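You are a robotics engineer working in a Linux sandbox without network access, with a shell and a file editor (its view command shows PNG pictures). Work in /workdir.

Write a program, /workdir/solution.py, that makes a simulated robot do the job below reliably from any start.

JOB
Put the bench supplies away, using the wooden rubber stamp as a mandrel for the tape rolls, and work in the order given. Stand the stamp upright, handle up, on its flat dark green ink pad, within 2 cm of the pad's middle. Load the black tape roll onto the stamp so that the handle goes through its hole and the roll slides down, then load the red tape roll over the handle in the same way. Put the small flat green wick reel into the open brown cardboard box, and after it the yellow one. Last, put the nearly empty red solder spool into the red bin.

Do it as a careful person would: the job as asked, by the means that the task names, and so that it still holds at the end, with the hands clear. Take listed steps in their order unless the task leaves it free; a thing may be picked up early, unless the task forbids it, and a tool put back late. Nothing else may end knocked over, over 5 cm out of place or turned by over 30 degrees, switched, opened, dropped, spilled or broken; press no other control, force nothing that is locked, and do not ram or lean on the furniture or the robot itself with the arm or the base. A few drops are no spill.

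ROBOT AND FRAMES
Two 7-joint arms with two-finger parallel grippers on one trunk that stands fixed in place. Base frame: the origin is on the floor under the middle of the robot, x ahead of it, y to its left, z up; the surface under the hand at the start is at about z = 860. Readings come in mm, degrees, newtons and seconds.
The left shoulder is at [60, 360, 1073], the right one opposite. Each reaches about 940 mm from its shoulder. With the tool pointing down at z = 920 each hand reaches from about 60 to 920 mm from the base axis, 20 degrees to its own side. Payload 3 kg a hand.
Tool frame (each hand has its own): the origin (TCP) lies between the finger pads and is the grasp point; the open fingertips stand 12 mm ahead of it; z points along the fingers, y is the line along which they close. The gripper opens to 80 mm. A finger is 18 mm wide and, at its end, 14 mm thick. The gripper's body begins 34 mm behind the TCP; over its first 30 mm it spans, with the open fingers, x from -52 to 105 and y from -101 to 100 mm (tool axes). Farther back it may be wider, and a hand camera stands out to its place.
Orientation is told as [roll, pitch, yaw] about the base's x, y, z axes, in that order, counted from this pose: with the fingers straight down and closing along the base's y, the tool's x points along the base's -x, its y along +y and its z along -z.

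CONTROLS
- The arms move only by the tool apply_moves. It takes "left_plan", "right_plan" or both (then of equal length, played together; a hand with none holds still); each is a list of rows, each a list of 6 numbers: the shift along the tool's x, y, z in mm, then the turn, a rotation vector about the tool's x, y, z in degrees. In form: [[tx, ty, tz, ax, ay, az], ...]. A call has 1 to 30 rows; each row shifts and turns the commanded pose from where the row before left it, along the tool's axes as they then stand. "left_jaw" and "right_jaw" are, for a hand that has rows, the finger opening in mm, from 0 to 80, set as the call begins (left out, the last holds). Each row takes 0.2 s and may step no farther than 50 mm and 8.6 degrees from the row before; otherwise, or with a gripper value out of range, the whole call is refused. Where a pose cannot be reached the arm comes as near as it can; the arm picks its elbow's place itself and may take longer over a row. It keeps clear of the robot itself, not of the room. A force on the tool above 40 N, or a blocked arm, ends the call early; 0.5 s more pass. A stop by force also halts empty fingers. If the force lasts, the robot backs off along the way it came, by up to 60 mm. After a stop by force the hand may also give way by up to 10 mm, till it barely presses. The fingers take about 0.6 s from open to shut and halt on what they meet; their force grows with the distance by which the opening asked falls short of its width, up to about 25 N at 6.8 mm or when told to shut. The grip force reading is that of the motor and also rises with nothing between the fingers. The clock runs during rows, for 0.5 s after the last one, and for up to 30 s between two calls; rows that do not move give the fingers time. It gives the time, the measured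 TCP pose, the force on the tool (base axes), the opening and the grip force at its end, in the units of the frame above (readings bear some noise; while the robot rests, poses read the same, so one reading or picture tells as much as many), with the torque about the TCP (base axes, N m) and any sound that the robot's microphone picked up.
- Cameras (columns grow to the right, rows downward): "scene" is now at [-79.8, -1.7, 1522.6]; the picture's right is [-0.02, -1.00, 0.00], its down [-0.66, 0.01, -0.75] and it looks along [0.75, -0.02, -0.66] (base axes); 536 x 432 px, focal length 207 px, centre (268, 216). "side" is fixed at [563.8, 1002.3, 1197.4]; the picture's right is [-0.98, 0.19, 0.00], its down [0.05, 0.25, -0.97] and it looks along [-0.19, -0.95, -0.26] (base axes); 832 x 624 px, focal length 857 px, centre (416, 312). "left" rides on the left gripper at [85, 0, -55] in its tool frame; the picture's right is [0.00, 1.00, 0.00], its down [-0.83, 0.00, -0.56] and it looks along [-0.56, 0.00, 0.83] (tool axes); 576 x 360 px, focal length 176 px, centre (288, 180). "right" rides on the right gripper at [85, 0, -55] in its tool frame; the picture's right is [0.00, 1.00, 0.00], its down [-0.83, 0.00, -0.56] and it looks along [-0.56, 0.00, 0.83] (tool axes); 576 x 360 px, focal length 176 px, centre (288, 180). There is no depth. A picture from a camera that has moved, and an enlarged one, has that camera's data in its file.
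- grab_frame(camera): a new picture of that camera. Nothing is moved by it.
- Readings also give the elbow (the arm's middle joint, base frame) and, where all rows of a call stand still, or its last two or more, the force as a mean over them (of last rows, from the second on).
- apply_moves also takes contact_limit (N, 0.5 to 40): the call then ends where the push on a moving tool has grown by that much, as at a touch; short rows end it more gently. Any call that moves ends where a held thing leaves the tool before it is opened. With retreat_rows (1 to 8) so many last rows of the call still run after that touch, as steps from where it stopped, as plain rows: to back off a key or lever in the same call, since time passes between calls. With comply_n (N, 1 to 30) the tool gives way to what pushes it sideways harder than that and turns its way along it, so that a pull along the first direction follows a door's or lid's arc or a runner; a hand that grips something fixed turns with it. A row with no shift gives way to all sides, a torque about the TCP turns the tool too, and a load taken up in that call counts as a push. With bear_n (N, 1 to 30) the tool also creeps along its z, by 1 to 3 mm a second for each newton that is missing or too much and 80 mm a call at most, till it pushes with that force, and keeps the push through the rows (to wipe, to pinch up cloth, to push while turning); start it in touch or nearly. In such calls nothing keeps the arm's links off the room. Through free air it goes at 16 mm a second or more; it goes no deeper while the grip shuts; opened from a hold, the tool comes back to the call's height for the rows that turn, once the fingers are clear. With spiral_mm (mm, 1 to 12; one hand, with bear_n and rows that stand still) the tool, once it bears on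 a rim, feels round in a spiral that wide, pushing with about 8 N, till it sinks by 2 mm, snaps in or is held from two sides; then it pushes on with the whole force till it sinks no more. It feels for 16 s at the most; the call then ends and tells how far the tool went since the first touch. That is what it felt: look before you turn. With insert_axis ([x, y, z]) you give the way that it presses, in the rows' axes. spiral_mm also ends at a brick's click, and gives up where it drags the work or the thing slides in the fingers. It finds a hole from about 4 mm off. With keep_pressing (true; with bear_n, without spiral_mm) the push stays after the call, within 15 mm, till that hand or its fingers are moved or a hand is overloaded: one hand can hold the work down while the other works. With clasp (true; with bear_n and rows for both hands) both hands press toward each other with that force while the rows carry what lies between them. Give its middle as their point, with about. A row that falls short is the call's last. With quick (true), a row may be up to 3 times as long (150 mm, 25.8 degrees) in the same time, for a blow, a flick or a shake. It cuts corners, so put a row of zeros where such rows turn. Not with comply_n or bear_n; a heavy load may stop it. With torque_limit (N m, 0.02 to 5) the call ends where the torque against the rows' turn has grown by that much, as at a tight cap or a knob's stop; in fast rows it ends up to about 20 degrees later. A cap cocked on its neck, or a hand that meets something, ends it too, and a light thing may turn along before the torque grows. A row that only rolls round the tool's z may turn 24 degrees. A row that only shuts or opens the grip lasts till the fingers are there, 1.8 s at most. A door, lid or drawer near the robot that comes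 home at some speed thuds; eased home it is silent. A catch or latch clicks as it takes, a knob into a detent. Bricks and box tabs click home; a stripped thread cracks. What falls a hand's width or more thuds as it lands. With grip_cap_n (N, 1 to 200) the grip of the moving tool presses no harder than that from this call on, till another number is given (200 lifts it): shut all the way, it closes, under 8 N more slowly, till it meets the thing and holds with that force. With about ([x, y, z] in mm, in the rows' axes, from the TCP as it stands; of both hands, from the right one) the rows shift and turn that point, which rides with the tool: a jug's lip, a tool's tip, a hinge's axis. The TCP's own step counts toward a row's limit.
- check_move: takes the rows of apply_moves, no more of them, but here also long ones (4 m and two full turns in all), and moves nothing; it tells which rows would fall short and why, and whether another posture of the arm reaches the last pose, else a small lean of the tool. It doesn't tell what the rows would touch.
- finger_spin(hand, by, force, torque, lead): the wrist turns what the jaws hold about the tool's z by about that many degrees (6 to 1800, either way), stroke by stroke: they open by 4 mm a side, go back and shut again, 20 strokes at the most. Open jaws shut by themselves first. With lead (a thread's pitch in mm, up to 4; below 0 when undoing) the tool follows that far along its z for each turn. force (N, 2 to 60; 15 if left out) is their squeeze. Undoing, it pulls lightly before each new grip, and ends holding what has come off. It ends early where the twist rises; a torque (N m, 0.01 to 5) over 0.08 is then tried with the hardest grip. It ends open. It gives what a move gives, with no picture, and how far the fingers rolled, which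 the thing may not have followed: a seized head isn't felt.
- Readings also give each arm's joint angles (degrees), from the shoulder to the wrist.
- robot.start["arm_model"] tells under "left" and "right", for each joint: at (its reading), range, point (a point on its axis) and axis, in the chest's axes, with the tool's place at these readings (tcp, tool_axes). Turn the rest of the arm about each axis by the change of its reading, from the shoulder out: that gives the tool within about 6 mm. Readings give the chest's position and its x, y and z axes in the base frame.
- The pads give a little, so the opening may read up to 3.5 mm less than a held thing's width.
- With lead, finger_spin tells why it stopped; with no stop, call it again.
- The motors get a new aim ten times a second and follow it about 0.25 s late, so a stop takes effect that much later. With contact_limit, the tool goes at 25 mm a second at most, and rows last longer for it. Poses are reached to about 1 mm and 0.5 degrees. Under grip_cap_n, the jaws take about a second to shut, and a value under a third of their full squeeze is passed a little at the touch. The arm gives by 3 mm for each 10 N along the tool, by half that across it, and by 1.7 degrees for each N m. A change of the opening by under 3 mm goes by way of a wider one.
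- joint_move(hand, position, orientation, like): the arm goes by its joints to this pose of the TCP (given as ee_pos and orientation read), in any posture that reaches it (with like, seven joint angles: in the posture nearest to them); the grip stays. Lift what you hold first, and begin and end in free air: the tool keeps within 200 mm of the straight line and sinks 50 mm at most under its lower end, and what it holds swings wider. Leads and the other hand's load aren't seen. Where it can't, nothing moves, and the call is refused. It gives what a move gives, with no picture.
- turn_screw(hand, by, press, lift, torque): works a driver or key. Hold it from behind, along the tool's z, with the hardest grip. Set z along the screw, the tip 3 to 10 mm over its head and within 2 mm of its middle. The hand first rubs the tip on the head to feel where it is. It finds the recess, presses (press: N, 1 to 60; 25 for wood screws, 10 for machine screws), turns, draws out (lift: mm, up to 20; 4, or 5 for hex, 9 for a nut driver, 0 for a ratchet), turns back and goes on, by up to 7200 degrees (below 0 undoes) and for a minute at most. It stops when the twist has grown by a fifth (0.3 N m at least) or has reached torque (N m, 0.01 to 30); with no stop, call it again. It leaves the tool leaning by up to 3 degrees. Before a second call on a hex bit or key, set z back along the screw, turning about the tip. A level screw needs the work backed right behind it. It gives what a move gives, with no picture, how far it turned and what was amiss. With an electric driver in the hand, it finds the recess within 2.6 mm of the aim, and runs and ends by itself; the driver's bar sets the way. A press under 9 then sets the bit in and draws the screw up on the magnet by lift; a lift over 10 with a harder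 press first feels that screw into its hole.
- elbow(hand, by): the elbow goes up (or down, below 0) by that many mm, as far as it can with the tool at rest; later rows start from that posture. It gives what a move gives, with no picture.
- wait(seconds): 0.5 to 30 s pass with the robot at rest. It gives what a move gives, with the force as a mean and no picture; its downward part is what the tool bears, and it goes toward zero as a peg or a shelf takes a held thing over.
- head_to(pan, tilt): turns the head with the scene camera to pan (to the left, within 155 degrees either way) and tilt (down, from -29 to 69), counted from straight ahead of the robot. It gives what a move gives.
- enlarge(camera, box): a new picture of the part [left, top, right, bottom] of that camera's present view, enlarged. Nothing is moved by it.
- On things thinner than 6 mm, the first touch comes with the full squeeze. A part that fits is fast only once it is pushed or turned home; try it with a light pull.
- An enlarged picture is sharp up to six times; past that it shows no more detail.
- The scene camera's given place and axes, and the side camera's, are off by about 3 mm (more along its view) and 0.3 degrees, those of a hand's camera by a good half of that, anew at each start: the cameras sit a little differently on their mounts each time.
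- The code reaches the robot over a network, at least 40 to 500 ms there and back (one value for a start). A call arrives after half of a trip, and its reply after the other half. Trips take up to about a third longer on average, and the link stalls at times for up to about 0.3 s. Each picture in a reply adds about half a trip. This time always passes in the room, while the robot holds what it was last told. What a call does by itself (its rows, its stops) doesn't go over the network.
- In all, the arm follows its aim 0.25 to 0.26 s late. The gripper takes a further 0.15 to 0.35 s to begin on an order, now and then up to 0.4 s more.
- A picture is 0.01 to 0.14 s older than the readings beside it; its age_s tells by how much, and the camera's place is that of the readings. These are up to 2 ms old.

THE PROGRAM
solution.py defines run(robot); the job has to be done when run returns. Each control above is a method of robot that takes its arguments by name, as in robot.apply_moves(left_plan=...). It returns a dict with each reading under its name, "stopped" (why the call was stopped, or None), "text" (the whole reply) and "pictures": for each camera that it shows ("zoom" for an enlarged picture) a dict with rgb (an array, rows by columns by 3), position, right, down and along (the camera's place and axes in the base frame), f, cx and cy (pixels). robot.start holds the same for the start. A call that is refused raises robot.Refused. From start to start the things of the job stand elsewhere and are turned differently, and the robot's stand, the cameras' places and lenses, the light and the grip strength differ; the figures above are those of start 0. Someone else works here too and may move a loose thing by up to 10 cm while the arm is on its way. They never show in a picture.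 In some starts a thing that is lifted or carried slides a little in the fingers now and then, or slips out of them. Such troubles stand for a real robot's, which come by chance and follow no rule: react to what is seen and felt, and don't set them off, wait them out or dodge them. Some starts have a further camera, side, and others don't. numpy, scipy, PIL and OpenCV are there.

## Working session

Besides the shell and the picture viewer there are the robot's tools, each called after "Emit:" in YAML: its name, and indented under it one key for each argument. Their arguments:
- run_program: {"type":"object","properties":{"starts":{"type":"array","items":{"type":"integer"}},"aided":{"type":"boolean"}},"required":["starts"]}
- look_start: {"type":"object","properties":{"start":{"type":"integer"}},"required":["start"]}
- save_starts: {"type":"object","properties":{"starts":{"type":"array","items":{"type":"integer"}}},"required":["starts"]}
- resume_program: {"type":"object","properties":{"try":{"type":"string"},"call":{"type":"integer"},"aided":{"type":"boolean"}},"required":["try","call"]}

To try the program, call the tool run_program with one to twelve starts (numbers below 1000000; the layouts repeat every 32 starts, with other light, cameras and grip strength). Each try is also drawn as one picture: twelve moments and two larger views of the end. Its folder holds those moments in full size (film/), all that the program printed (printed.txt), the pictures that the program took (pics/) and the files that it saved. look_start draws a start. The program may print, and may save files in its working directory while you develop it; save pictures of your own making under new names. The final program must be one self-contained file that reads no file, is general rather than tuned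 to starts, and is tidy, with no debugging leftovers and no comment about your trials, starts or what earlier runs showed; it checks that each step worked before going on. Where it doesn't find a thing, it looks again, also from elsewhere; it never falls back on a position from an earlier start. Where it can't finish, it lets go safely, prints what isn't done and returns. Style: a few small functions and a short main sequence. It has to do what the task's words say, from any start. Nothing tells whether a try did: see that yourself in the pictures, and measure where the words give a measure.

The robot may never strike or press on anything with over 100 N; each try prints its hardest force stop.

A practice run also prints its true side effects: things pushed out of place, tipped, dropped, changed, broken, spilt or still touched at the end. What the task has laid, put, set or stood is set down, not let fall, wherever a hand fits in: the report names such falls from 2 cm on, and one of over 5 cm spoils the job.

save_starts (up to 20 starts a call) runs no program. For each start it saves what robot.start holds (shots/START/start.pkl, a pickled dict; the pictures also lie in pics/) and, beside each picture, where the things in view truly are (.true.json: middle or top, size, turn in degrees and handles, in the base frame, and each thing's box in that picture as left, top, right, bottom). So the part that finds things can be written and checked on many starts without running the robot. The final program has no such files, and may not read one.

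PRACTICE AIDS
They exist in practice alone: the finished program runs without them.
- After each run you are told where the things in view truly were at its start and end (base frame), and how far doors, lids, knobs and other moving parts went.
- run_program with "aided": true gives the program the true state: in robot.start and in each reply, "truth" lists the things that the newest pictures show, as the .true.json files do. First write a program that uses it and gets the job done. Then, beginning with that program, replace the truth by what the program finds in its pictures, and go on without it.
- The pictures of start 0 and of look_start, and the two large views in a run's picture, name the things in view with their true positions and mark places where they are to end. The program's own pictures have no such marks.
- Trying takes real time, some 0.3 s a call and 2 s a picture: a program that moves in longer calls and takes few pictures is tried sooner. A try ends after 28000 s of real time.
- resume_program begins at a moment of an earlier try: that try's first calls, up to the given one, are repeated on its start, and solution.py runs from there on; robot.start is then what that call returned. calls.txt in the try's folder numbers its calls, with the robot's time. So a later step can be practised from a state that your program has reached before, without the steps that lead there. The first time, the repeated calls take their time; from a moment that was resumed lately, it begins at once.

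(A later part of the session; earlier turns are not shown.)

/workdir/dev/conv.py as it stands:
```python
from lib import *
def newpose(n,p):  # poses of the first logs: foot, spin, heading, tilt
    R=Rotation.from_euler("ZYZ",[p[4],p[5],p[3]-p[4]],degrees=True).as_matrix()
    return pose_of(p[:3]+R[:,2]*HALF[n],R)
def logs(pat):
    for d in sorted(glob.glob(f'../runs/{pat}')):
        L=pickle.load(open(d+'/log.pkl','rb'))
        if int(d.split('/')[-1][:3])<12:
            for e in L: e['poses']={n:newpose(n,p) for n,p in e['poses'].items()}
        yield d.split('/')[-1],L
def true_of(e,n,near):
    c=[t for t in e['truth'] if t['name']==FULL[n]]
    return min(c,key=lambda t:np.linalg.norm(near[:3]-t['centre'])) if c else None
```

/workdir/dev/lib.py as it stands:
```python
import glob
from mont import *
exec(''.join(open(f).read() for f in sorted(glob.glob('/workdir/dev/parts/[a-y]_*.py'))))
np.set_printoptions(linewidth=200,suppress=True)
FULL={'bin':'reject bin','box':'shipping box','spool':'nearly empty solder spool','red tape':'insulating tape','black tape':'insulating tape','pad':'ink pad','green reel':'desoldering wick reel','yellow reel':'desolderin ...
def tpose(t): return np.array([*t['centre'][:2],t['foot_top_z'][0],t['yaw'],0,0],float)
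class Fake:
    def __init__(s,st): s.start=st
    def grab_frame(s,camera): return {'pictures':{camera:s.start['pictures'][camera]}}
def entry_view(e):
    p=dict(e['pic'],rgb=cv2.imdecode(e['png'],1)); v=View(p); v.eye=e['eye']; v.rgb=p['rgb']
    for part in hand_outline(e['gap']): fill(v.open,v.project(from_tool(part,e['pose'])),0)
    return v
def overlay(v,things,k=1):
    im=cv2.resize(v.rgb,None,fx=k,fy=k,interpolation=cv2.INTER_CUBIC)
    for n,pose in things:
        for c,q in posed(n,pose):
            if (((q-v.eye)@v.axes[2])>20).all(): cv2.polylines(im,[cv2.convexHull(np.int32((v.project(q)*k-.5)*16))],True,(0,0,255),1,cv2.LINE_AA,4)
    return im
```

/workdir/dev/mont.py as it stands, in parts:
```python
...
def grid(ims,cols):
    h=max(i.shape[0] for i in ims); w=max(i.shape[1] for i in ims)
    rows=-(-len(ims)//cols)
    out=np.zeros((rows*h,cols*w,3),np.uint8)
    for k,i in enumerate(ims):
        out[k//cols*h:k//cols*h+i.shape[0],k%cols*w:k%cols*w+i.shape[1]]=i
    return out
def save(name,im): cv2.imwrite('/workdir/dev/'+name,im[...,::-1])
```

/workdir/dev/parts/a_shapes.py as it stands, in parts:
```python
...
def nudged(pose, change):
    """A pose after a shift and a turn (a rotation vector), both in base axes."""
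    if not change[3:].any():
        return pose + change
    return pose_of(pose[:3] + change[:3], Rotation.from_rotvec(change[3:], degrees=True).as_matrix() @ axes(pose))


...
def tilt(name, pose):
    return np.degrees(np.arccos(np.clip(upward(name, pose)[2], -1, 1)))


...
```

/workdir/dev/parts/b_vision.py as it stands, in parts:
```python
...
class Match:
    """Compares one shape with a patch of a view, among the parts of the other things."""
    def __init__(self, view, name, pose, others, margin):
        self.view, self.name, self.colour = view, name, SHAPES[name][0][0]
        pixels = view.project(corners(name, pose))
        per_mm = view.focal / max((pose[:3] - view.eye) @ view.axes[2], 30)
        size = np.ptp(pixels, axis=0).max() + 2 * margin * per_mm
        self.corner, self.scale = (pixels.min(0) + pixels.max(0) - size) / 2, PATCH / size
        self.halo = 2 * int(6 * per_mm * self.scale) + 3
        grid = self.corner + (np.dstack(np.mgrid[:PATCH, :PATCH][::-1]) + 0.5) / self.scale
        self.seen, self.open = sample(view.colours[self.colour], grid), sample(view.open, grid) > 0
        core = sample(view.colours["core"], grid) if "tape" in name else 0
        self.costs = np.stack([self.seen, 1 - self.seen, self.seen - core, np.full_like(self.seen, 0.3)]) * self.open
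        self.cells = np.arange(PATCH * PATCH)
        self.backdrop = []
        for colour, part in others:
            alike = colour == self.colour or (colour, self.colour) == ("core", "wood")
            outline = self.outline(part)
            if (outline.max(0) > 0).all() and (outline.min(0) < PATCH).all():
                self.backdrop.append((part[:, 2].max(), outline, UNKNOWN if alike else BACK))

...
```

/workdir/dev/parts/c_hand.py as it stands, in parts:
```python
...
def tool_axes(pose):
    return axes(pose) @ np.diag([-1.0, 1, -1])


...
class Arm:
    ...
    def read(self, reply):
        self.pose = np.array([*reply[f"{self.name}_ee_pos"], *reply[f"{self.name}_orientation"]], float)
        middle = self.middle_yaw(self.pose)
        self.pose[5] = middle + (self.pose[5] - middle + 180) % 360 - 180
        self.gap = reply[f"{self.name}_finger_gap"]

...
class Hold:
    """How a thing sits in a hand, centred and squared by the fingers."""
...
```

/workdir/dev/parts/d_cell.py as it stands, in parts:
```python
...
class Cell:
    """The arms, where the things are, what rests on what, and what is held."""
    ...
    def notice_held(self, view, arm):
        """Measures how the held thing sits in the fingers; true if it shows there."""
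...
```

View /workdir/start0/pics/000_right.png

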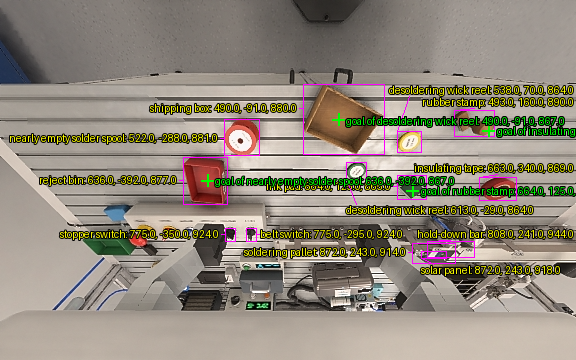

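```bash
cd /workdir/dev; time python t_fit.py
```

```text
black tape  held    n 20 mean [-1.1 -0.  -0.3  1.5] maxabs [3.2 0.6 2.8 4. ] q min/med 1.0 1.0
black tape  hover   n 16 mean [ 0.2  0.1 -0.5  0. ] maxabs [1.8 0.8 0.5 0. ] q min/med 0.73 0.79
black tape  hoverF  n 16 mean [-0.1 -0.1 -2.2 11.4] maxabs [ 3.1  1.4  7.5 32.9] q min/med 0.69 0.78
black tape  low     n 12 mean [-0.6  0.  -0.5  0. ] maxabs [3.5 0.7 0.5 0. ] q min/med 0.63 0.77
black tape  lowF    n 12 mean [ 3.2  0.  -2.9  4. ] maxabs [ 9.6  0.9  6.7 12. ] q min/med 0.58 0.84
black tape  mid     n 12 mean [-0.1 -0.1 -0.5  0. ] maxabs [2.2 0.5 0.5 0. ] q min/med 0.75 0.83
black tape  midF    n 12 mean [ 1.9 -0.2 -3.3  3.3] maxabs [ 5.1  1.2 12.5 19.5] q min/med 0.51 0.84
green reel  held    n 24 mean [-1.5  0.   0.2  0.5] maxabs [3.  1.1 1.5 2. ] q min/med 1.0 1.0
green reel  hover   n 10 mean [-0.7 -0.3 -0.5  0. ] maxabs [1.2 0.8 0.5 0. ] q min/med 0.75 0.86
green reel  hoverF  n 10 mean [-0.9 -0.3  0.1  1.4] maxabs [2.3 0.8 3.4 2.5] q min/med 0.76 0.86
green reel  low     n 10 mean [-1.4 -0.2 -0.5  0. ] maxabs [1.8 1.1 0.5 0. ] q min/med 0.78 0.88
green reel  lowF    n 10 mean [-2.1 -0.2  2.6  8.1] maxabs [ 3.2  1.1  6.5 16.9] q min/med 0.69 0.75
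green reel  mid     n 10 mean [-1.  -0.2 -0.5  0. ] maxabs [1.6 1.  0.5 0. ] q min/med 0.87 0.89
green reel  midF    n 10 mean [-1.2 -0.1  0.1  3.1] maxabs [ 2.4  1.4  6.1 17.1] q min/med 0.66 0.89
red tape    held    n 32 mean [-0.6  0.  -0.4  0.3] maxabs [1.9 0.8 1.3 1. ] q min/med 1.0 1.0
red tape    hover   n 11 mean [-0.4 -0.  -0.5  0. ] maxabs [1.  0.5 0.5 0. ] q min/med 0.89 0.9
red tape    hoverF  n 11 mean [-1.6 -0.4  0.6 14.5] maxabs [ 2.5  1.   1.8 28.8] q min/med 0.77 0.8
red tape    low     n 10 mean [-1.  -0.2 -0.5  0. ] maxabs [1.7 0.6 0.5 0. ] q min/med 0.88 0.93
red tape    lowF    n 10 mean [-0.5 -0.2 -0.9  0.2] maxabs [0.9 0.6 1.2 0.6] q min/med 0.89 0.94
red tape    mid     n 10 mean [-0.8 -0.1 -0.5  0. ] maxabs [1.2 0.3 0.5 0. ] q min/med 0.93 0.93
red tape    midF    n 10 mean [-0.5 -0.2 -0.8  0.3] maxabs [0.9 0.4 1.2 0.6] q min/med 0.93 0.93
spool       held    n 28 mean [ 0.4  0.  -1.2  0.7] maxabs [7.9 0.8 5.1 4. ] q min/med 1.0 1.0
spool       hover   n 15 mean [-0.6 -0.2 -0.   0. ] maxabs [1.  0.5 0.  0. ] q min/med 0.86 0.9
spool       hoverF  n 15 mean [-0.4 -0.2 -0.5  0.7] maxabs [1.2 0.6 1.8 1.1] q min/med 0.87 0.9
spool       low     n 10 mean [-1.1 -0.1 -0.   0. ] maxabs [1.5 0.4 0.  0. ] q min/med 0.88 0.91
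spool       lowF    n 10 mean [-0.5 -0.1 -0.6  0.4] maxabs [0.7 0.3 1.2 1. ] q min/med 0.9 0.91
spool       mid     n 10 mean [-0.8 -0.1 -0.   0. ] maxabs [1.1 0.3 0.  0. ] q min/med 0.89 0.92
spool       midF    n 10 mean [-0.5 -0.  -0.4  0.4] maxabs [1.  0.3 1.2 1.1] q min/med 0.9 0.92
stamp       hover   n 10 mean [-0.5 -0.1  0.   0. ] maxabs [1.8 0.5 0.  0. ] q min/med 0.92 0.94
stamp       hoverF  n 10 mean [-3.3 -0.1  5.6  2.4] maxabs [5.5 0.6 9.1 5.2] q min/med 0.94 0.95
stamp       low     n 20 mean [-2.   0.1 -0.2  0. ] maxabs [4.6 0.8 0.5 0. ] q min/med 0.92 0.95
stamp       lowF    n 20 mean [-2.   0.  -0.3  2.9] maxabs [3.9 0.9 2.5 4.9] q min/med 0.94 0.97
stamp       mid     n 10 mean [-0.8 -0.1  0.   0. ] maxabs [1.5 0.7 0.  0. ] q min/med 0.93 0.95
stamp       midF    n 10 mean [-2.5 -0.   1.8  1.7] maxabs [5.1 0.6 3.6 3.5] q min/med 0.95 0.96
yellow reel held    n 23 mean [-0.6  0.1 -0.5  0.8] maxabs [3.3 1.  2.  2.5] q min/med 1.0 1.0
yellow reel hover   n 13 mean [-0.4 -0.1 -0.5  0. ] maxabs [0.9 0.8 0.5 0. ] q min/med 0.81 0.86
yellow reel hoverF  n 13 mean [ 0.3 -0.1 -2.3  1.5] maxabs [1.2 0.6 3.8 2.7] q min/med 0.82 0.86
yellow reel low     n 10 mean [-1.  -0.1 -0.5  0. ] maxabs [1.5 0.8 0.5 0. ] q min/med 0.87 0.9
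yellow reel lowF    n 10 mean [-0.5 -0.1  0.4  5. ] maxabs [ 1.4  0.8  4.5 16.4] q min/med 0.67 0.88
yellow reel mid     n 10 mean [-0.9 -0.1 -0.5  0. ] maxabs [1.5 0.8 0.5 0. ] q min/med 0.88 0.9
yellow reel midF    n 10 mean [-0.2 -0.1 -0.8  2.4] maxabs [ 1.   0.8  4.1 16.1] q min/med 0.66 0.9
75.92328074
real	1m16.368s
user	1m16.170s
sys	0m0.664s
```

```bash
cd /workdir/dev; cat > t_held.py <<'EOF'
from conv import *
ims=[]
for run,L in logs('010_*'):
    for i,e in enumerate(L):
        n=e['held']
        if n!='spool': continue
        t=true_of(e,n,e['pose'])
        if t is None: continue
        v=entry_view(e)
        c=Cell.__new__(Cell); c.poses=dict(e['poses']); a=Arm.__new__(Arm); a.pose=e['pose']
        c.hold=Hold(n,None,np.r_[np.array(t['centre'])+[1.5,1.5,1.5],0,0,0],e['pose'])
        ok=c.notice_held(v,a); d=tool_axes(e['pose']).T@(c.poses[n][:3]-t['centre'])
        print(run,i,d.round(1),round(tilt(n,c.poses[n]),1),t.get('tilt'),e['pose'].round(0))
        if abs(d[0])>3: ims.append(overlay(v,[(n,c.poses[n])],k=1)[:,108:468])
save('m1.png',grid(ims[:6],3))
EOF
python t_held.py
```

```text
010_start1 41 [-0.2  0.3 -0.8] 0.0 0 [ 600. -498.  950.    0.   -0.  -42.]
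010_start1 42 [ 0.4  0.3 -0.9] 0.0 0 [ 600. -498.  950.    0.   -0.  -42.]
010_start1 43 [-1.2  0.5 -0.5] 1.0 0 [ 561. -466.  949.   -0.   -0.  -42.]
010_start10 38 [ 0.7  0.7 -1.7] 0.5 0 [ 703. -419.  950.    0.   -0.   13.]
010_start10 39 [ 2.5 -0.3 -2.6] 2.0 0 [ 703. -419.  950.    0.   -0.   13.]
010_start10 40 [-4.  -0.3  1.3] 1.5 0 [ 653. -429.  950.   -0.    0.   13.]
010_start19 44 [ 0.2 -0.6 -1.2] 0.2 0 [ 663. -400.  950.   -0.    0.   48.]
010_start19 45 [-0.4 -0.3 -1. ] 0.1 0 [ 630. -434.  951.    0.   -0.   47.]
010_start3 39 [-0.2 -0.  -0.5] 0.5 0 [ 594. -505.  951.    0.   -0.  -51.]
010_start3 40 [ 0.4 -0.  -0.6] 0.2 0 [ 594. -505.  951.    0.   -0.  -51.]
010_start3 41 [ 1.9  0.3 -1.9] 1.0 0 [ 560. -463.  952.   -0.    0.  -52.]
010_start4 47 [-0.   0.5 -0.2] 0.0 0 [ 766. -330.  968.    0.    0.  -12.]
010_start4 48 [-0.   0.5 -0.2] 0.0 0 [ 766. -330.  968.    0.    0.  -12.]
010_start4 49 [ 7.9 -0.1 -5.1] 4.0 0 [ 712. -319.  969.    0.    0.   44.]
010_start5 41 [ 0.9 -0.2 -1.5] 1.0 0 [ 677. -435.  950.   -0.    0.   78.]
010_start5 42 [ 2.3 -0.2 -1.4] 1.5 0 [ 677. -435.  950.   -0.    0.   78.]
010_start5 43 [-0.7 -0.4 -0.8] 0.1 0 [ 663. -484.  950.   -0.   -0.  -46.]
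010_start6 38 [-1.6  0.2 -0.1] 0.1 0 [ 619. -419.  951.   -0.    0.   -1.]
010_start6 39 [ 0.6 -0.8 -1.3] 0.5 0 [ 619. -419.  951.   -0.    0.   -1.]
010_start6 40 [ 0.9 -0.3 -1.9] 0.5 0 [ 570. -414.  951.   -0.   -0.   -2.]
010_start7 38 [-1.3  0.2 -0.4] 0.0 1 [ 619. -468.  950.    0.    0.    3.]
010_start7 39 [ 1.8  0.2 -2.2] 2.0 1 [ 619. -468.  950.    0.    0.    3.]
010_start7 40 [ 2.8  0.1 -2.6] 1.5 1 [ 567. -469.  949.   -0.   -0.    3.]
010_start8 38 [-0.7  0.3 -0.8] 0.6 0 [ 664. -404.  950.   -0.    0.  -28.]
010_start8 39 [-1.5  0.1  0.6] 1.0 0 [ 620. -382.  949.   -0.   -0.  -27.]
010_start9 43 [-0.8  0.3 -0.7] 0.2 1 [ 643. -394.  951.   -0.   -0.   43.]
010_start9 44 [ 0.2 -0.4 -1.9] 0.2 0 [ 643. -394.  951.   -0.   -0.   43.]
010_start9 45 [ 1.1  0.3 -1.6] 0.5 0 [ 604. -425.  951.    0.   -0.   43.]
```

View /workdir/dev/m1.png

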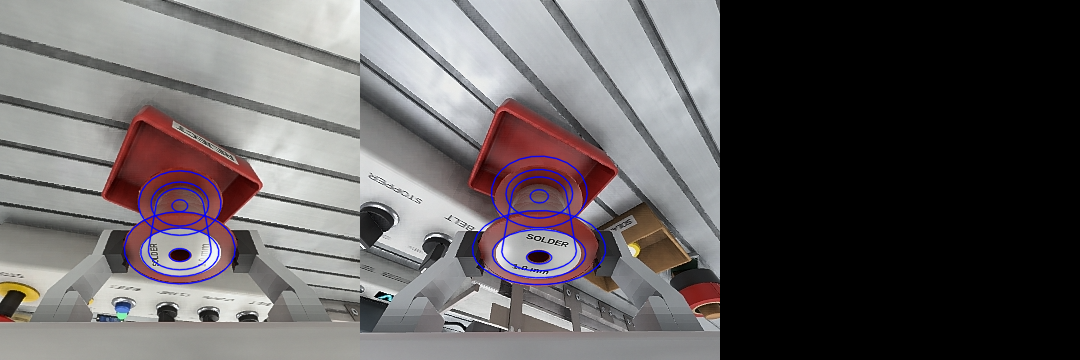

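```bash
cd /workdir/dev; python - <<'EOF'
p='parts/b_vision.py'; s=open(p).read()
s=s.replace("""        self.costs = np.stack([self.seen, 1 - self.seen, self.seen - core, np.full_like(self.seen, 0.3)]) * self.open
""","""        self.costs = np.stack([self.seen, 1 - self.seen, self.seen - core, np.minimum(1 - self.seen, 0.3)]) * self.open
""")
open(p,'w').write(s)
EOF
python t_held.py | awk '{print $1,$2,$3,$4,$5,$6,$7}' | head -40; python t_fit.py | grep -v F
```

```text
010_start1 41 [-0.2 0.3 -0.8] 0.0 0
010_start1 42 [ 0.4 0.3 -0.9] 0.0
010_start1 43 [-0.3 0.5 -1. ] 0.1
010_start10 38 [ 0.2 0.7 -1.5] 0.5
010_start10 39 [ 2.5 -0.3 -2.6] 2.0
010_start10 40 [-0.4 -0.3 -0.7] 0.6 0
010_start19 44 [ 0.3 -0.6 -1. ]
010_start19 45 [-0.4 -0.3 -1. ] 0.1
010_start3 39 [-0.6 -0. -0.1] 0.5 0
010_start3 40 [-0.2 -0. -0.5] 0.5 0
010_start3 41 [-0.5 0.3 -0.8] 0.1 0
010_start4 47 [-0. 0.5 -0.2] 0.0 0
010_start4 48 [-0. 0.5 -0.2] 0.0 0
010_start4 49 [-1.4 -0.1 0.2] 0.5 0
010_start5 41 [ 0.3 -0.2 -1.3] 0.6
010_start5 42 [-0.5 -0.2 0. ] 0.3
010_start5 43 [-0.7 -0.4 -0.8] 0.1 0
010_start6 38 [-1.6 0.2 -0.1] 0.1 0
010_start6 39 [ 0.3 -0.8 -1. ]
010_start6 40 [-1.5 -0.3 -0.8] 0.5 0
010_start7 38 [-1.3 0.2 -0.4] 0.0 1
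010_start7 39 [-0.9 0.2 -0.8] 0.5 1
010_start7 40 [ 2.4 0.1 -2.3] 1.5
010_start8 38 [-0.7 0.3 -0.8] 0.6 0
010_start8 39 [-4.6 0.2 2.3] 2.5 0
010_start9 43 [-1.1 0.3 -0.4] 0.2 1
010_start9 44 [-0.2 -0.4 -1.5] 0.2 0
010_start9 45 [-2. 0.3 0.1] 1.0 0
black tape  held    n 20 mean [-1.1 -0.  -0.3  1.5] maxabs [3.2 0.6 2.8 4. ] q min/med 1.0 1.0
black tape  hover   n 16 mean [ 0.2  0.1 -0.5  0. ] maxabs [1.8 0.8 0.5 0. ] q min/med 0.73 0.79
black tape  low     n 12 mean [-0.6  0.  -0.5  0. ] maxabs [3.5 0.7 0.5 0. ] q min/med 0.63 0.77
black tape  mid     n 12 mean [-0.1 -0.1 -0.5  0. ] maxabs [2.2 0.5 0.5 0. ] q min/med 0.75 0.83
green reel  held    n 24 mean [-1.5  0.   0.2  0.5] maxabs [3.  1.1 1.5 2. ] q min/med 1.0 1.0
green reel  hover   n 10 mean [-0.7 -0.3 -0.5  0. ] maxabs [1.2 0.8 0.5 0. ] q min/med 0.75 0.86
green reel  low     n 10 mean [-1.4 -0.2 -0.5  0. ] maxabs [1.8 1.1 0.5 0. ] q min/med 0.78 0.88
green reel  mid     n 10 mean [-1.  -0.2 -0.5  0. ] maxabs [1.6 1.  0.5 0. ] q min/med 0.87 0.89
red tape    held    n 32 mean [-0.6  0.  -0.4  0.3] maxabs [1.9 0.8 1.3 1. ] q min/med 1.0 1.0
red tape    hover   n 11 mean [-0.4 -0.  -0.5  0. ] maxabs [1.  0.5 0.5 0. ] q min/med 0.89 0.9
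red tape    low     n 10 mean [-1.  -0.2 -0.5  0. ] maxabs [1.7 0.6 0.5 0. ] q min/med 0.88 0.93
red tape    mid     n 10 mean [-0.8 -0.1 -0.5  0. ] maxabs [1.2 0.3 0.5 0. ] q min/med 0.93 0.93
spool       held    n 28 mean [-0.5  0.  -0.7  0.5] maxabs [4.6 0.8 2.6 2.5] q min/med 1.0 1.0
spool       hover   n 15 mean [-0.6 -0.2 -0.   0. ] maxabs [1.  0.5 0.  0. ] q min/med 0.86 0.9
spool       low     n 10 mean [-1.1 -0.1 -0.   0. ] maxabs [1.5 0.4 0.  0. ] q min/med 0.88 0.91
spool       mid     n 10 mean [-0.8 -0.1 -0.   0. ] maxabs [1.1 0.3 0.  0. ] q min/med 0.89 0.92
stamp       hover   n 10 mean [-0.8 -0.1  0.   0. ] maxabs [1.8 0.4 0.  0. ] q min/med 0.92 0.94
stamp       low     n 20 mean [-2.2  0.  -0.2  0. ] maxabs [4.6 0.8 0.5 0. ] q min/med 0.92 0.95
stamp       mid     n 10 mean [-1.  -0.1  0.   0. ] maxabs [1.7 0.5 0.  0. ] q min/med 0.93 0.95
yellow reel held    n 23 mean [-0.6  0.1 -0.5  0.8] maxabs [3.3 1.  2.  2.5] q min/med 1.0 1.0
yellow reel hover   n 13 mean [-0.4 -0.1 -0.5  0. ] maxabs [0.9 0.8 0.5 0. ] q min/med 0.81 0.86
yellow reel low     n 10 mean [-1.  -0.1 -0.5  0. ] maxabs [1.5 0.8 0.5 0. ] q min/med 0.87 0.9
yellow reel mid     n 10 mean [-0.9 -0.1 -0.5  0. ] maxabs [1.5 0.8 0.5 0. ] q min/med 0.88 0.9
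70.988968758
```

```bash
cd /workdir/dev; cat > t_opt.py <<'EOF'
import sys
from conv import *
import collections,time
from scipy.optimize import minimize
N=[0]
_cost=Match.cost
def cost(s,p): N[0]+=1; return _cost(s,p)
Match.cost=cost
def refine(self,pose,ways,steps):
    ways=np.array(ways)
    if not len(ways): return pose
    for step in steps[::2]:
        simplex=np.vstack([np.zeros(len(ways)),step*np.eye(len(ways))])
        r=minimize(lambda u:self.cost(nudged(pose,u@ways)),simplex[0],method='Nelder-Mead',options=dict(initial_simplex=simplex,xatol=steps[-1] if step==steps[::2][-1] else step/4,fatol=1e9))
        pose=nudged(pose,r.x@ways)
    return pose
if sys.argv[1]=='nm': Match.refine=refine
exec(open('t_fit.py').read().replace('from conv import *','').replace("'010_*'","'010_start[1345]'"))
print(N)
EOF
python t_opt.py nm > o1.txt & python t_opt.py cd > o2.txt; wait; paste <(cut -c1-95 o1.txt) <(cut -c25-95 o2.txt)
```

```text
black tape  held    n  8 mean [-1.   0.  -0.5  1.5] maxabs [1.6 0.6 1.2 2.5] q min/med 1.0 1.0	 mean [-1.  -0.  -0.4  1.6] maxabs [1.8 0.6 1.1 3. ] q min/med 1.0 1.0
black tape  hover   n  6 mean [ 0.5  0.3 -0.5  0. ] maxabs [1.1 0.8 0.5 0. ] q min/med 0.73 0.7	 mean [ 0.6  0.3 -0.5  0. ] maxabs [1.1 0.8 0.5 0. ] q min/med 0.73 0.7
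black tape  hoverF  n  6 mean [ 0.8  0.2 -1.9  4.6] maxabs [1.9 0.5 7.7 7.8] q min/med 0.75 0.8	 mean [ 0.4  0.2 -2.  10.6] maxabs [ 0.8  1.   7.1 25.8] q min/med 0.74
black tape  low     n  5 mean [ 0.1  0.  -0.5  0. ] maxabs [0.9 0.7 0.5 0. ] q min/med 0.72 0.7	 mean [ 0.1  0.  -0.5  0. ] maxabs [1.  0.7 0.5 0. ] q min/med 0.72 0.7
black tape  lowF    n  5 mean [ 3.6  0.2 -3.3  1.3] maxabs [6.3 1.  4.7 2.6] q min/med 0.73 0.8	 mean [ 5.2 -0.  -4.2  1.8] maxabs [8.4 0.8 6.1 2.8] q min/med 0.73 0.8
black tape  mid     n  5 mean [ 0.4  0.1 -0.5  0. ] maxabs [1.1 0.5 0.5 0. ] q min/med 0.77 0.8	 mean [ 0.4  0.1 -0.5  0. ] maxabs [1.3 0.4 0.5 0. ] q min/med 0.77 0.8
black tape  midF    n  5 mean [ 2.4  0.1 -3.   1.4] maxabs [3.6 0.5 3.4 2.8] q min/med 0.79 0.8	 mean [ 2.5  0.1 -3.3  2. ] maxabs [4.  0.8 3.9 3.2] q min/med 0.79 0.8
green reel  held    n  9 mean [-2.   0.2  0.7  0.6] maxabs [4.1 1.1 1.7 1.1] q min/med 1.0 1.0	 mean [-1.7  0.2  0.4  0.3] maxabs [2.6 1.1 1.5 1. ] q min/med 1.0 1.0
green reel  hover   n  4 mean [-0.7 -0.3 -0.5  0. ] maxabs [1.1 0.7 0.5 0. ] q min/med 0.75 0.8	 mean [-0.7 -0.4 -0.5  0. ] maxabs [1.2 0.8 0.5 0. ] q min/med 0.75 0.8
green reel  hoverF  n  4 mean [-0.9 -0.4  0.1  1.4] maxabs [2.3 0.8 3.4 2.1] q min/med 0.76 0.8	 mean [-0.9 -0.4  0.   1.6] maxabs [2.3 0.8 3.4 2.1] q min/med 0.76 0.8
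green reel  low     n  4 mean [-1.4 -0.2 -0.5  0. ] maxabs [1.7 1.1 0.5 0. ] q min/med 0.87 0.8	 mean [-1.5 -0.3 -0.5  0. ] maxabs [1.6 1.1 0.5 0. ] q min/med 0.87 0.8
green reel  lowF    n  4 mean [-1.1 -0.2 -0.7  0.5] maxabs [1.7 1.  1.2 0.7] q min/med 0.88 0.8	 mean [-2.1  0.   2.4  7.7] maxabs [ 3.2  1.1  5.9 14.7] q min/med 0.69
green reel  mid     n  4 mean [-1.1 -0.3 -0.5  0. ] maxabs [1.4 1.  0.5 0. ] q min/med 0.87 0.9	 mean [-1.1 -0.3 -0.5  0. ] maxabs [1.4 1.  0.5 0. ] q min/med 0.87 0.8
green reel  midF    n  4 mean [-0.9 -0.3 -0.8  0.8] maxabs [1.6 0.9 1.2 2. ] q min/med 0.88 0.9	 mean [-0.9 -0.3 -0.9  0.9] maxabs [1.1 1.  0.9 1.3] q min/med 0.87 0.8
red tape    held    n 14 mean [-0.5 -0.  -0.5  0.4] maxabs [1.2 0.4 1.1 0.7] q min/med 1.0 1.0	 mean [-0.6 -0.  -0.5  0.3] maxabs [1.8 0.4 0.9 0.6] q min/med 1.0 1.0
red tape    hover   n  4 mean [-0.4 -0.3 -0.5  0. ] maxabs [0.8 0.5 0.5 0. ] q min/med 0.9 0.91	 mean [-0.4 -0.3 -0.5  0. ] maxabs [1.  0.5 0.5 0. ] q min/med 0.9 0.91
red tape    hoverF  n  4 mean [-0.8 -0.3  0.2  0.8] maxabs [1.  0.5 0.9 1.2] q min/med 0.91 0.9	 mean [-1.5 -0.6  0.3 18.7] maxabs [ 2.   1.   1.1 28.8] q min/med 0.77
red tape    low     n  4 mean [-1.  -0.3 -0.5  0. ] maxabs [1.2 0.5 0.5 0. ] q min/med 0.89 0.9	 mean [-0.9 -0.3 -0.5  0. ] maxabs [1.  0.5 0.5 0. ] q min/med 0.89 0.9
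red tape    lowF    n  4 mean [-0.4 -0.3 -1.   0.3] maxabs [0.4 0.5 1.1 0.4] q min/med 0.9 0.94	 mean [-0.4 -0.3 -0.9  0.3] maxabs [0.7 0.5 1.2 0.5] q min/med 0.9 0.94
red tape    mid     n  4 mean [-0.9 -0.2 -0.5  0. ] maxabs [1.4 0.4 0.5 0. ] q min/med 0.93 0.9	 mean [-0.8 -0.2 -0.5  0. ] maxabs [1.2 0.3 0.5 0. ] q min/med 0.93 0.9
red tape    midF    n  4 mean [-0.4 -0.2 -1.   0.2] maxabs [0.7 0.3 1.3 0.4] q min/med 0.93 0.9	 mean [-0.5 -0.3 -1.   0.4] maxabs [0.9 0.4 1.1 0.6] q min/med 0.93 0.9
spool       held    n 12 mean [-0.2  0.1 -0.5  0.3] maxabs [1.4 0.5 1.3 0.8] q min/med 1.0 1.0	 mean [-0.3  0.1 -0.5  0.2] maxabs [1.4 0.5 1.3 0.6] q min/med 1.0 1.0
spool       hover   n  6 mean [-0.6 -0.2 -0.   0. ] maxabs [1.  0.6 0.  0. ] q min/med 0.87 0.9	 mean [-0.6 -0.2 -0.   0. ] maxabs [1.  0.5 0.  0. ] q min/med 0.87 0.9
spool       hoverF  n  6 mean [-0.6 -0.1 -0.2  0.4] maxabs [1.  0.5 0.8 1. ] q min/med 0.88 0.9	 mean [-0.5 -0.2 -0.4  0.7] maxabs [1.  0.5 1.  1.1] q min/med 0.87 0.8
spool       low     n  4 mean [-1. -0. -0.  0.] maxabs [1.4 0.2 0.  0. ] q min/med 0.9 0.91	 mean [-0.9 -0.1 -0.   0. ] maxabs [1.2 0.4 0.  0. ] q min/med 0.89 0.9
spool       lowF    n  4 mean [-0.4 -0.  -0.6  0.2] maxabs [0.6 0.3 1.  0.4] q min/med 0.92 0.9	 mean [-0.3 -0.  -0.7  0.3] maxabs [0.4 0.3 1.2 0.4] q min/med 0.91 0.9
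spool       mid     n  4 mean [-0.8 -0.  -0.   0. ] maxabs [1.1 0.2 0.  0. ] q min/med 0.9 0.92	 mean [-0.8 -0.1 -0.   0. ] maxabs [1.  0.3 0.  0. ] q min/med 0.9 0.92
spool       midF    n  4 mean [-0.5 -0.  -0.4  0.2] maxabs [0.7 0.2 0.6 0.4] q min/med 0.91 0.9	 mean [-0.5 -0.  -0.4  0.3] maxabs [1.  0.2 0.9 0.6] q min/med 0.91 0.9
stamp       hover   n  4 mean [-1.1 -0.1  0.   0. ] maxabs [1.9 0.2 0.  0. ] q min/med 0.94 0.9	 mean [-1.1 -0.1  0.   0. ] maxabs [1.8 0.2 0.  0. ] q min/med 0.94 0.9
stamp       hoverF  n  4 mean [-3.6  0.   4.6  1.7] maxabs [4.2 0.2 8.  2.6] q min/med 0.95 0.9	 mean [-3.9 -0.   5.2  1.8] maxabs [5.  0.2 8.5 3.1] q min/med 0.94 0.9
stamp       low     n  8 mean [-2.   0.2 -0.2  0. ] maxabs [3.3 0.4 0.5 0. ] q min/med 0.93 0.9	 mean [-1.8  0.2 -0.2  0. ] maxabs [3.3 0.4 0.5 0. ] q min/med 0.94 0.9
stamp       lowF    n  8 mean [-3.   0.3  0.3  4. ] maxabs [5.1 0.7 1.3 5.8] q min/med 0.95 0.9	 mean [-1.9  0.2 -0.5  2.7] maxabs [3.7 0.6 2.2 4.4] q min/med 0.96 0.9
stamp       mid     n  4 mean [-1.2  0.   0.   0. ] maxabs [1.8 0.4 0.  0. ] q min/med 0.93 0.9	 mean [-1.1  0.   0.   0. ] maxabs [1.7 0.5 0.  0. ] q min/med 0.93 0.9
stamp       midF    n  4 mean [-2.7  0.1  1.9  1.8] maxabs [3.2 0.5 3.5 2.7] q min/med 0.95 0.9	 mean [-2.1  0.   1.4  1.5] maxabs [2.5 0.4 3.8 3.4] q min/med 0.95 0.9
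yellow reel held    n 10 mean [-0.4  0.2 -0.6  0.9] maxabs [2.1 1.1 1.7 1.8] q min/med 1.0 1.0	 mean [-0.6  0.2 -0.5  0.8] maxabs [3.3 1.  2.  2.5] q min/med 1.0 1.0
yellow reel hover   n  6 mean [-0.5 -0.1 -0.5  0. ] maxabs [0.8 0.6 0.5 0. ] q min/med 0.81 0.8	 mean [-0.4 -0.1 -0.5  0. ] maxabs [0.7 0.8 0.5 0. ] q min/med 0.81 0.8
yellow reel hoverF  n  6 mean [ 0.6 -0.2 -2.9  1.2] maxabs [1.3 0.7 4.  1.6] q min/med 0.82 0.8	 mean [ 0.5 -0.2 -2.9  1.8] maxabs [1.2 0.6 3.8 2.7] q min/med 0.82 0.8
yellow reel low     n  4 mean [-0.9 -0.1 -0.5  0. ] maxabs [1.1 0.6 0.5 0. ] q min/med 0.87 0.8	 mean [-0.9 -0.  -0.5  0. ] maxabs [1.1 0.6 0.5 0. ] q min/med 0.87 0.8
yellow reel lowF    n  4 mean [-0.2 -0.1 -1.1  0.7] maxabs [0.4 0.6 1.3 1.1] q min/med 0.88 0.9	 mean [-0.4  0.   0.4  4.9] maxabs [ 0.8  0.6  4.5 16.4] q min/med 0.69
yellow reel mid     n  4 mean [-0.7 -0.  -0.5  0. ] maxabs [1.  0.4 0.5 0. ] q min/med 0.89 0.9	 mean [-0.7 -0.1 -0.5  0. ] maxabs [1.  0.4 0.5 0. ] q min/med 0.88 0.9
yellow reel midF    n  4 mean [ 0.2 -0.1 -1.4  0.7] maxabs [0.5 0.5 1.8 1. ] q min/med 0.89 0.9	 mean [ 0.1 -0.1  0.   4.4] maxabs [ 0.3  0.4  4.1 16.1] q min/med 0.66
27.48258492	
[18943]	
```

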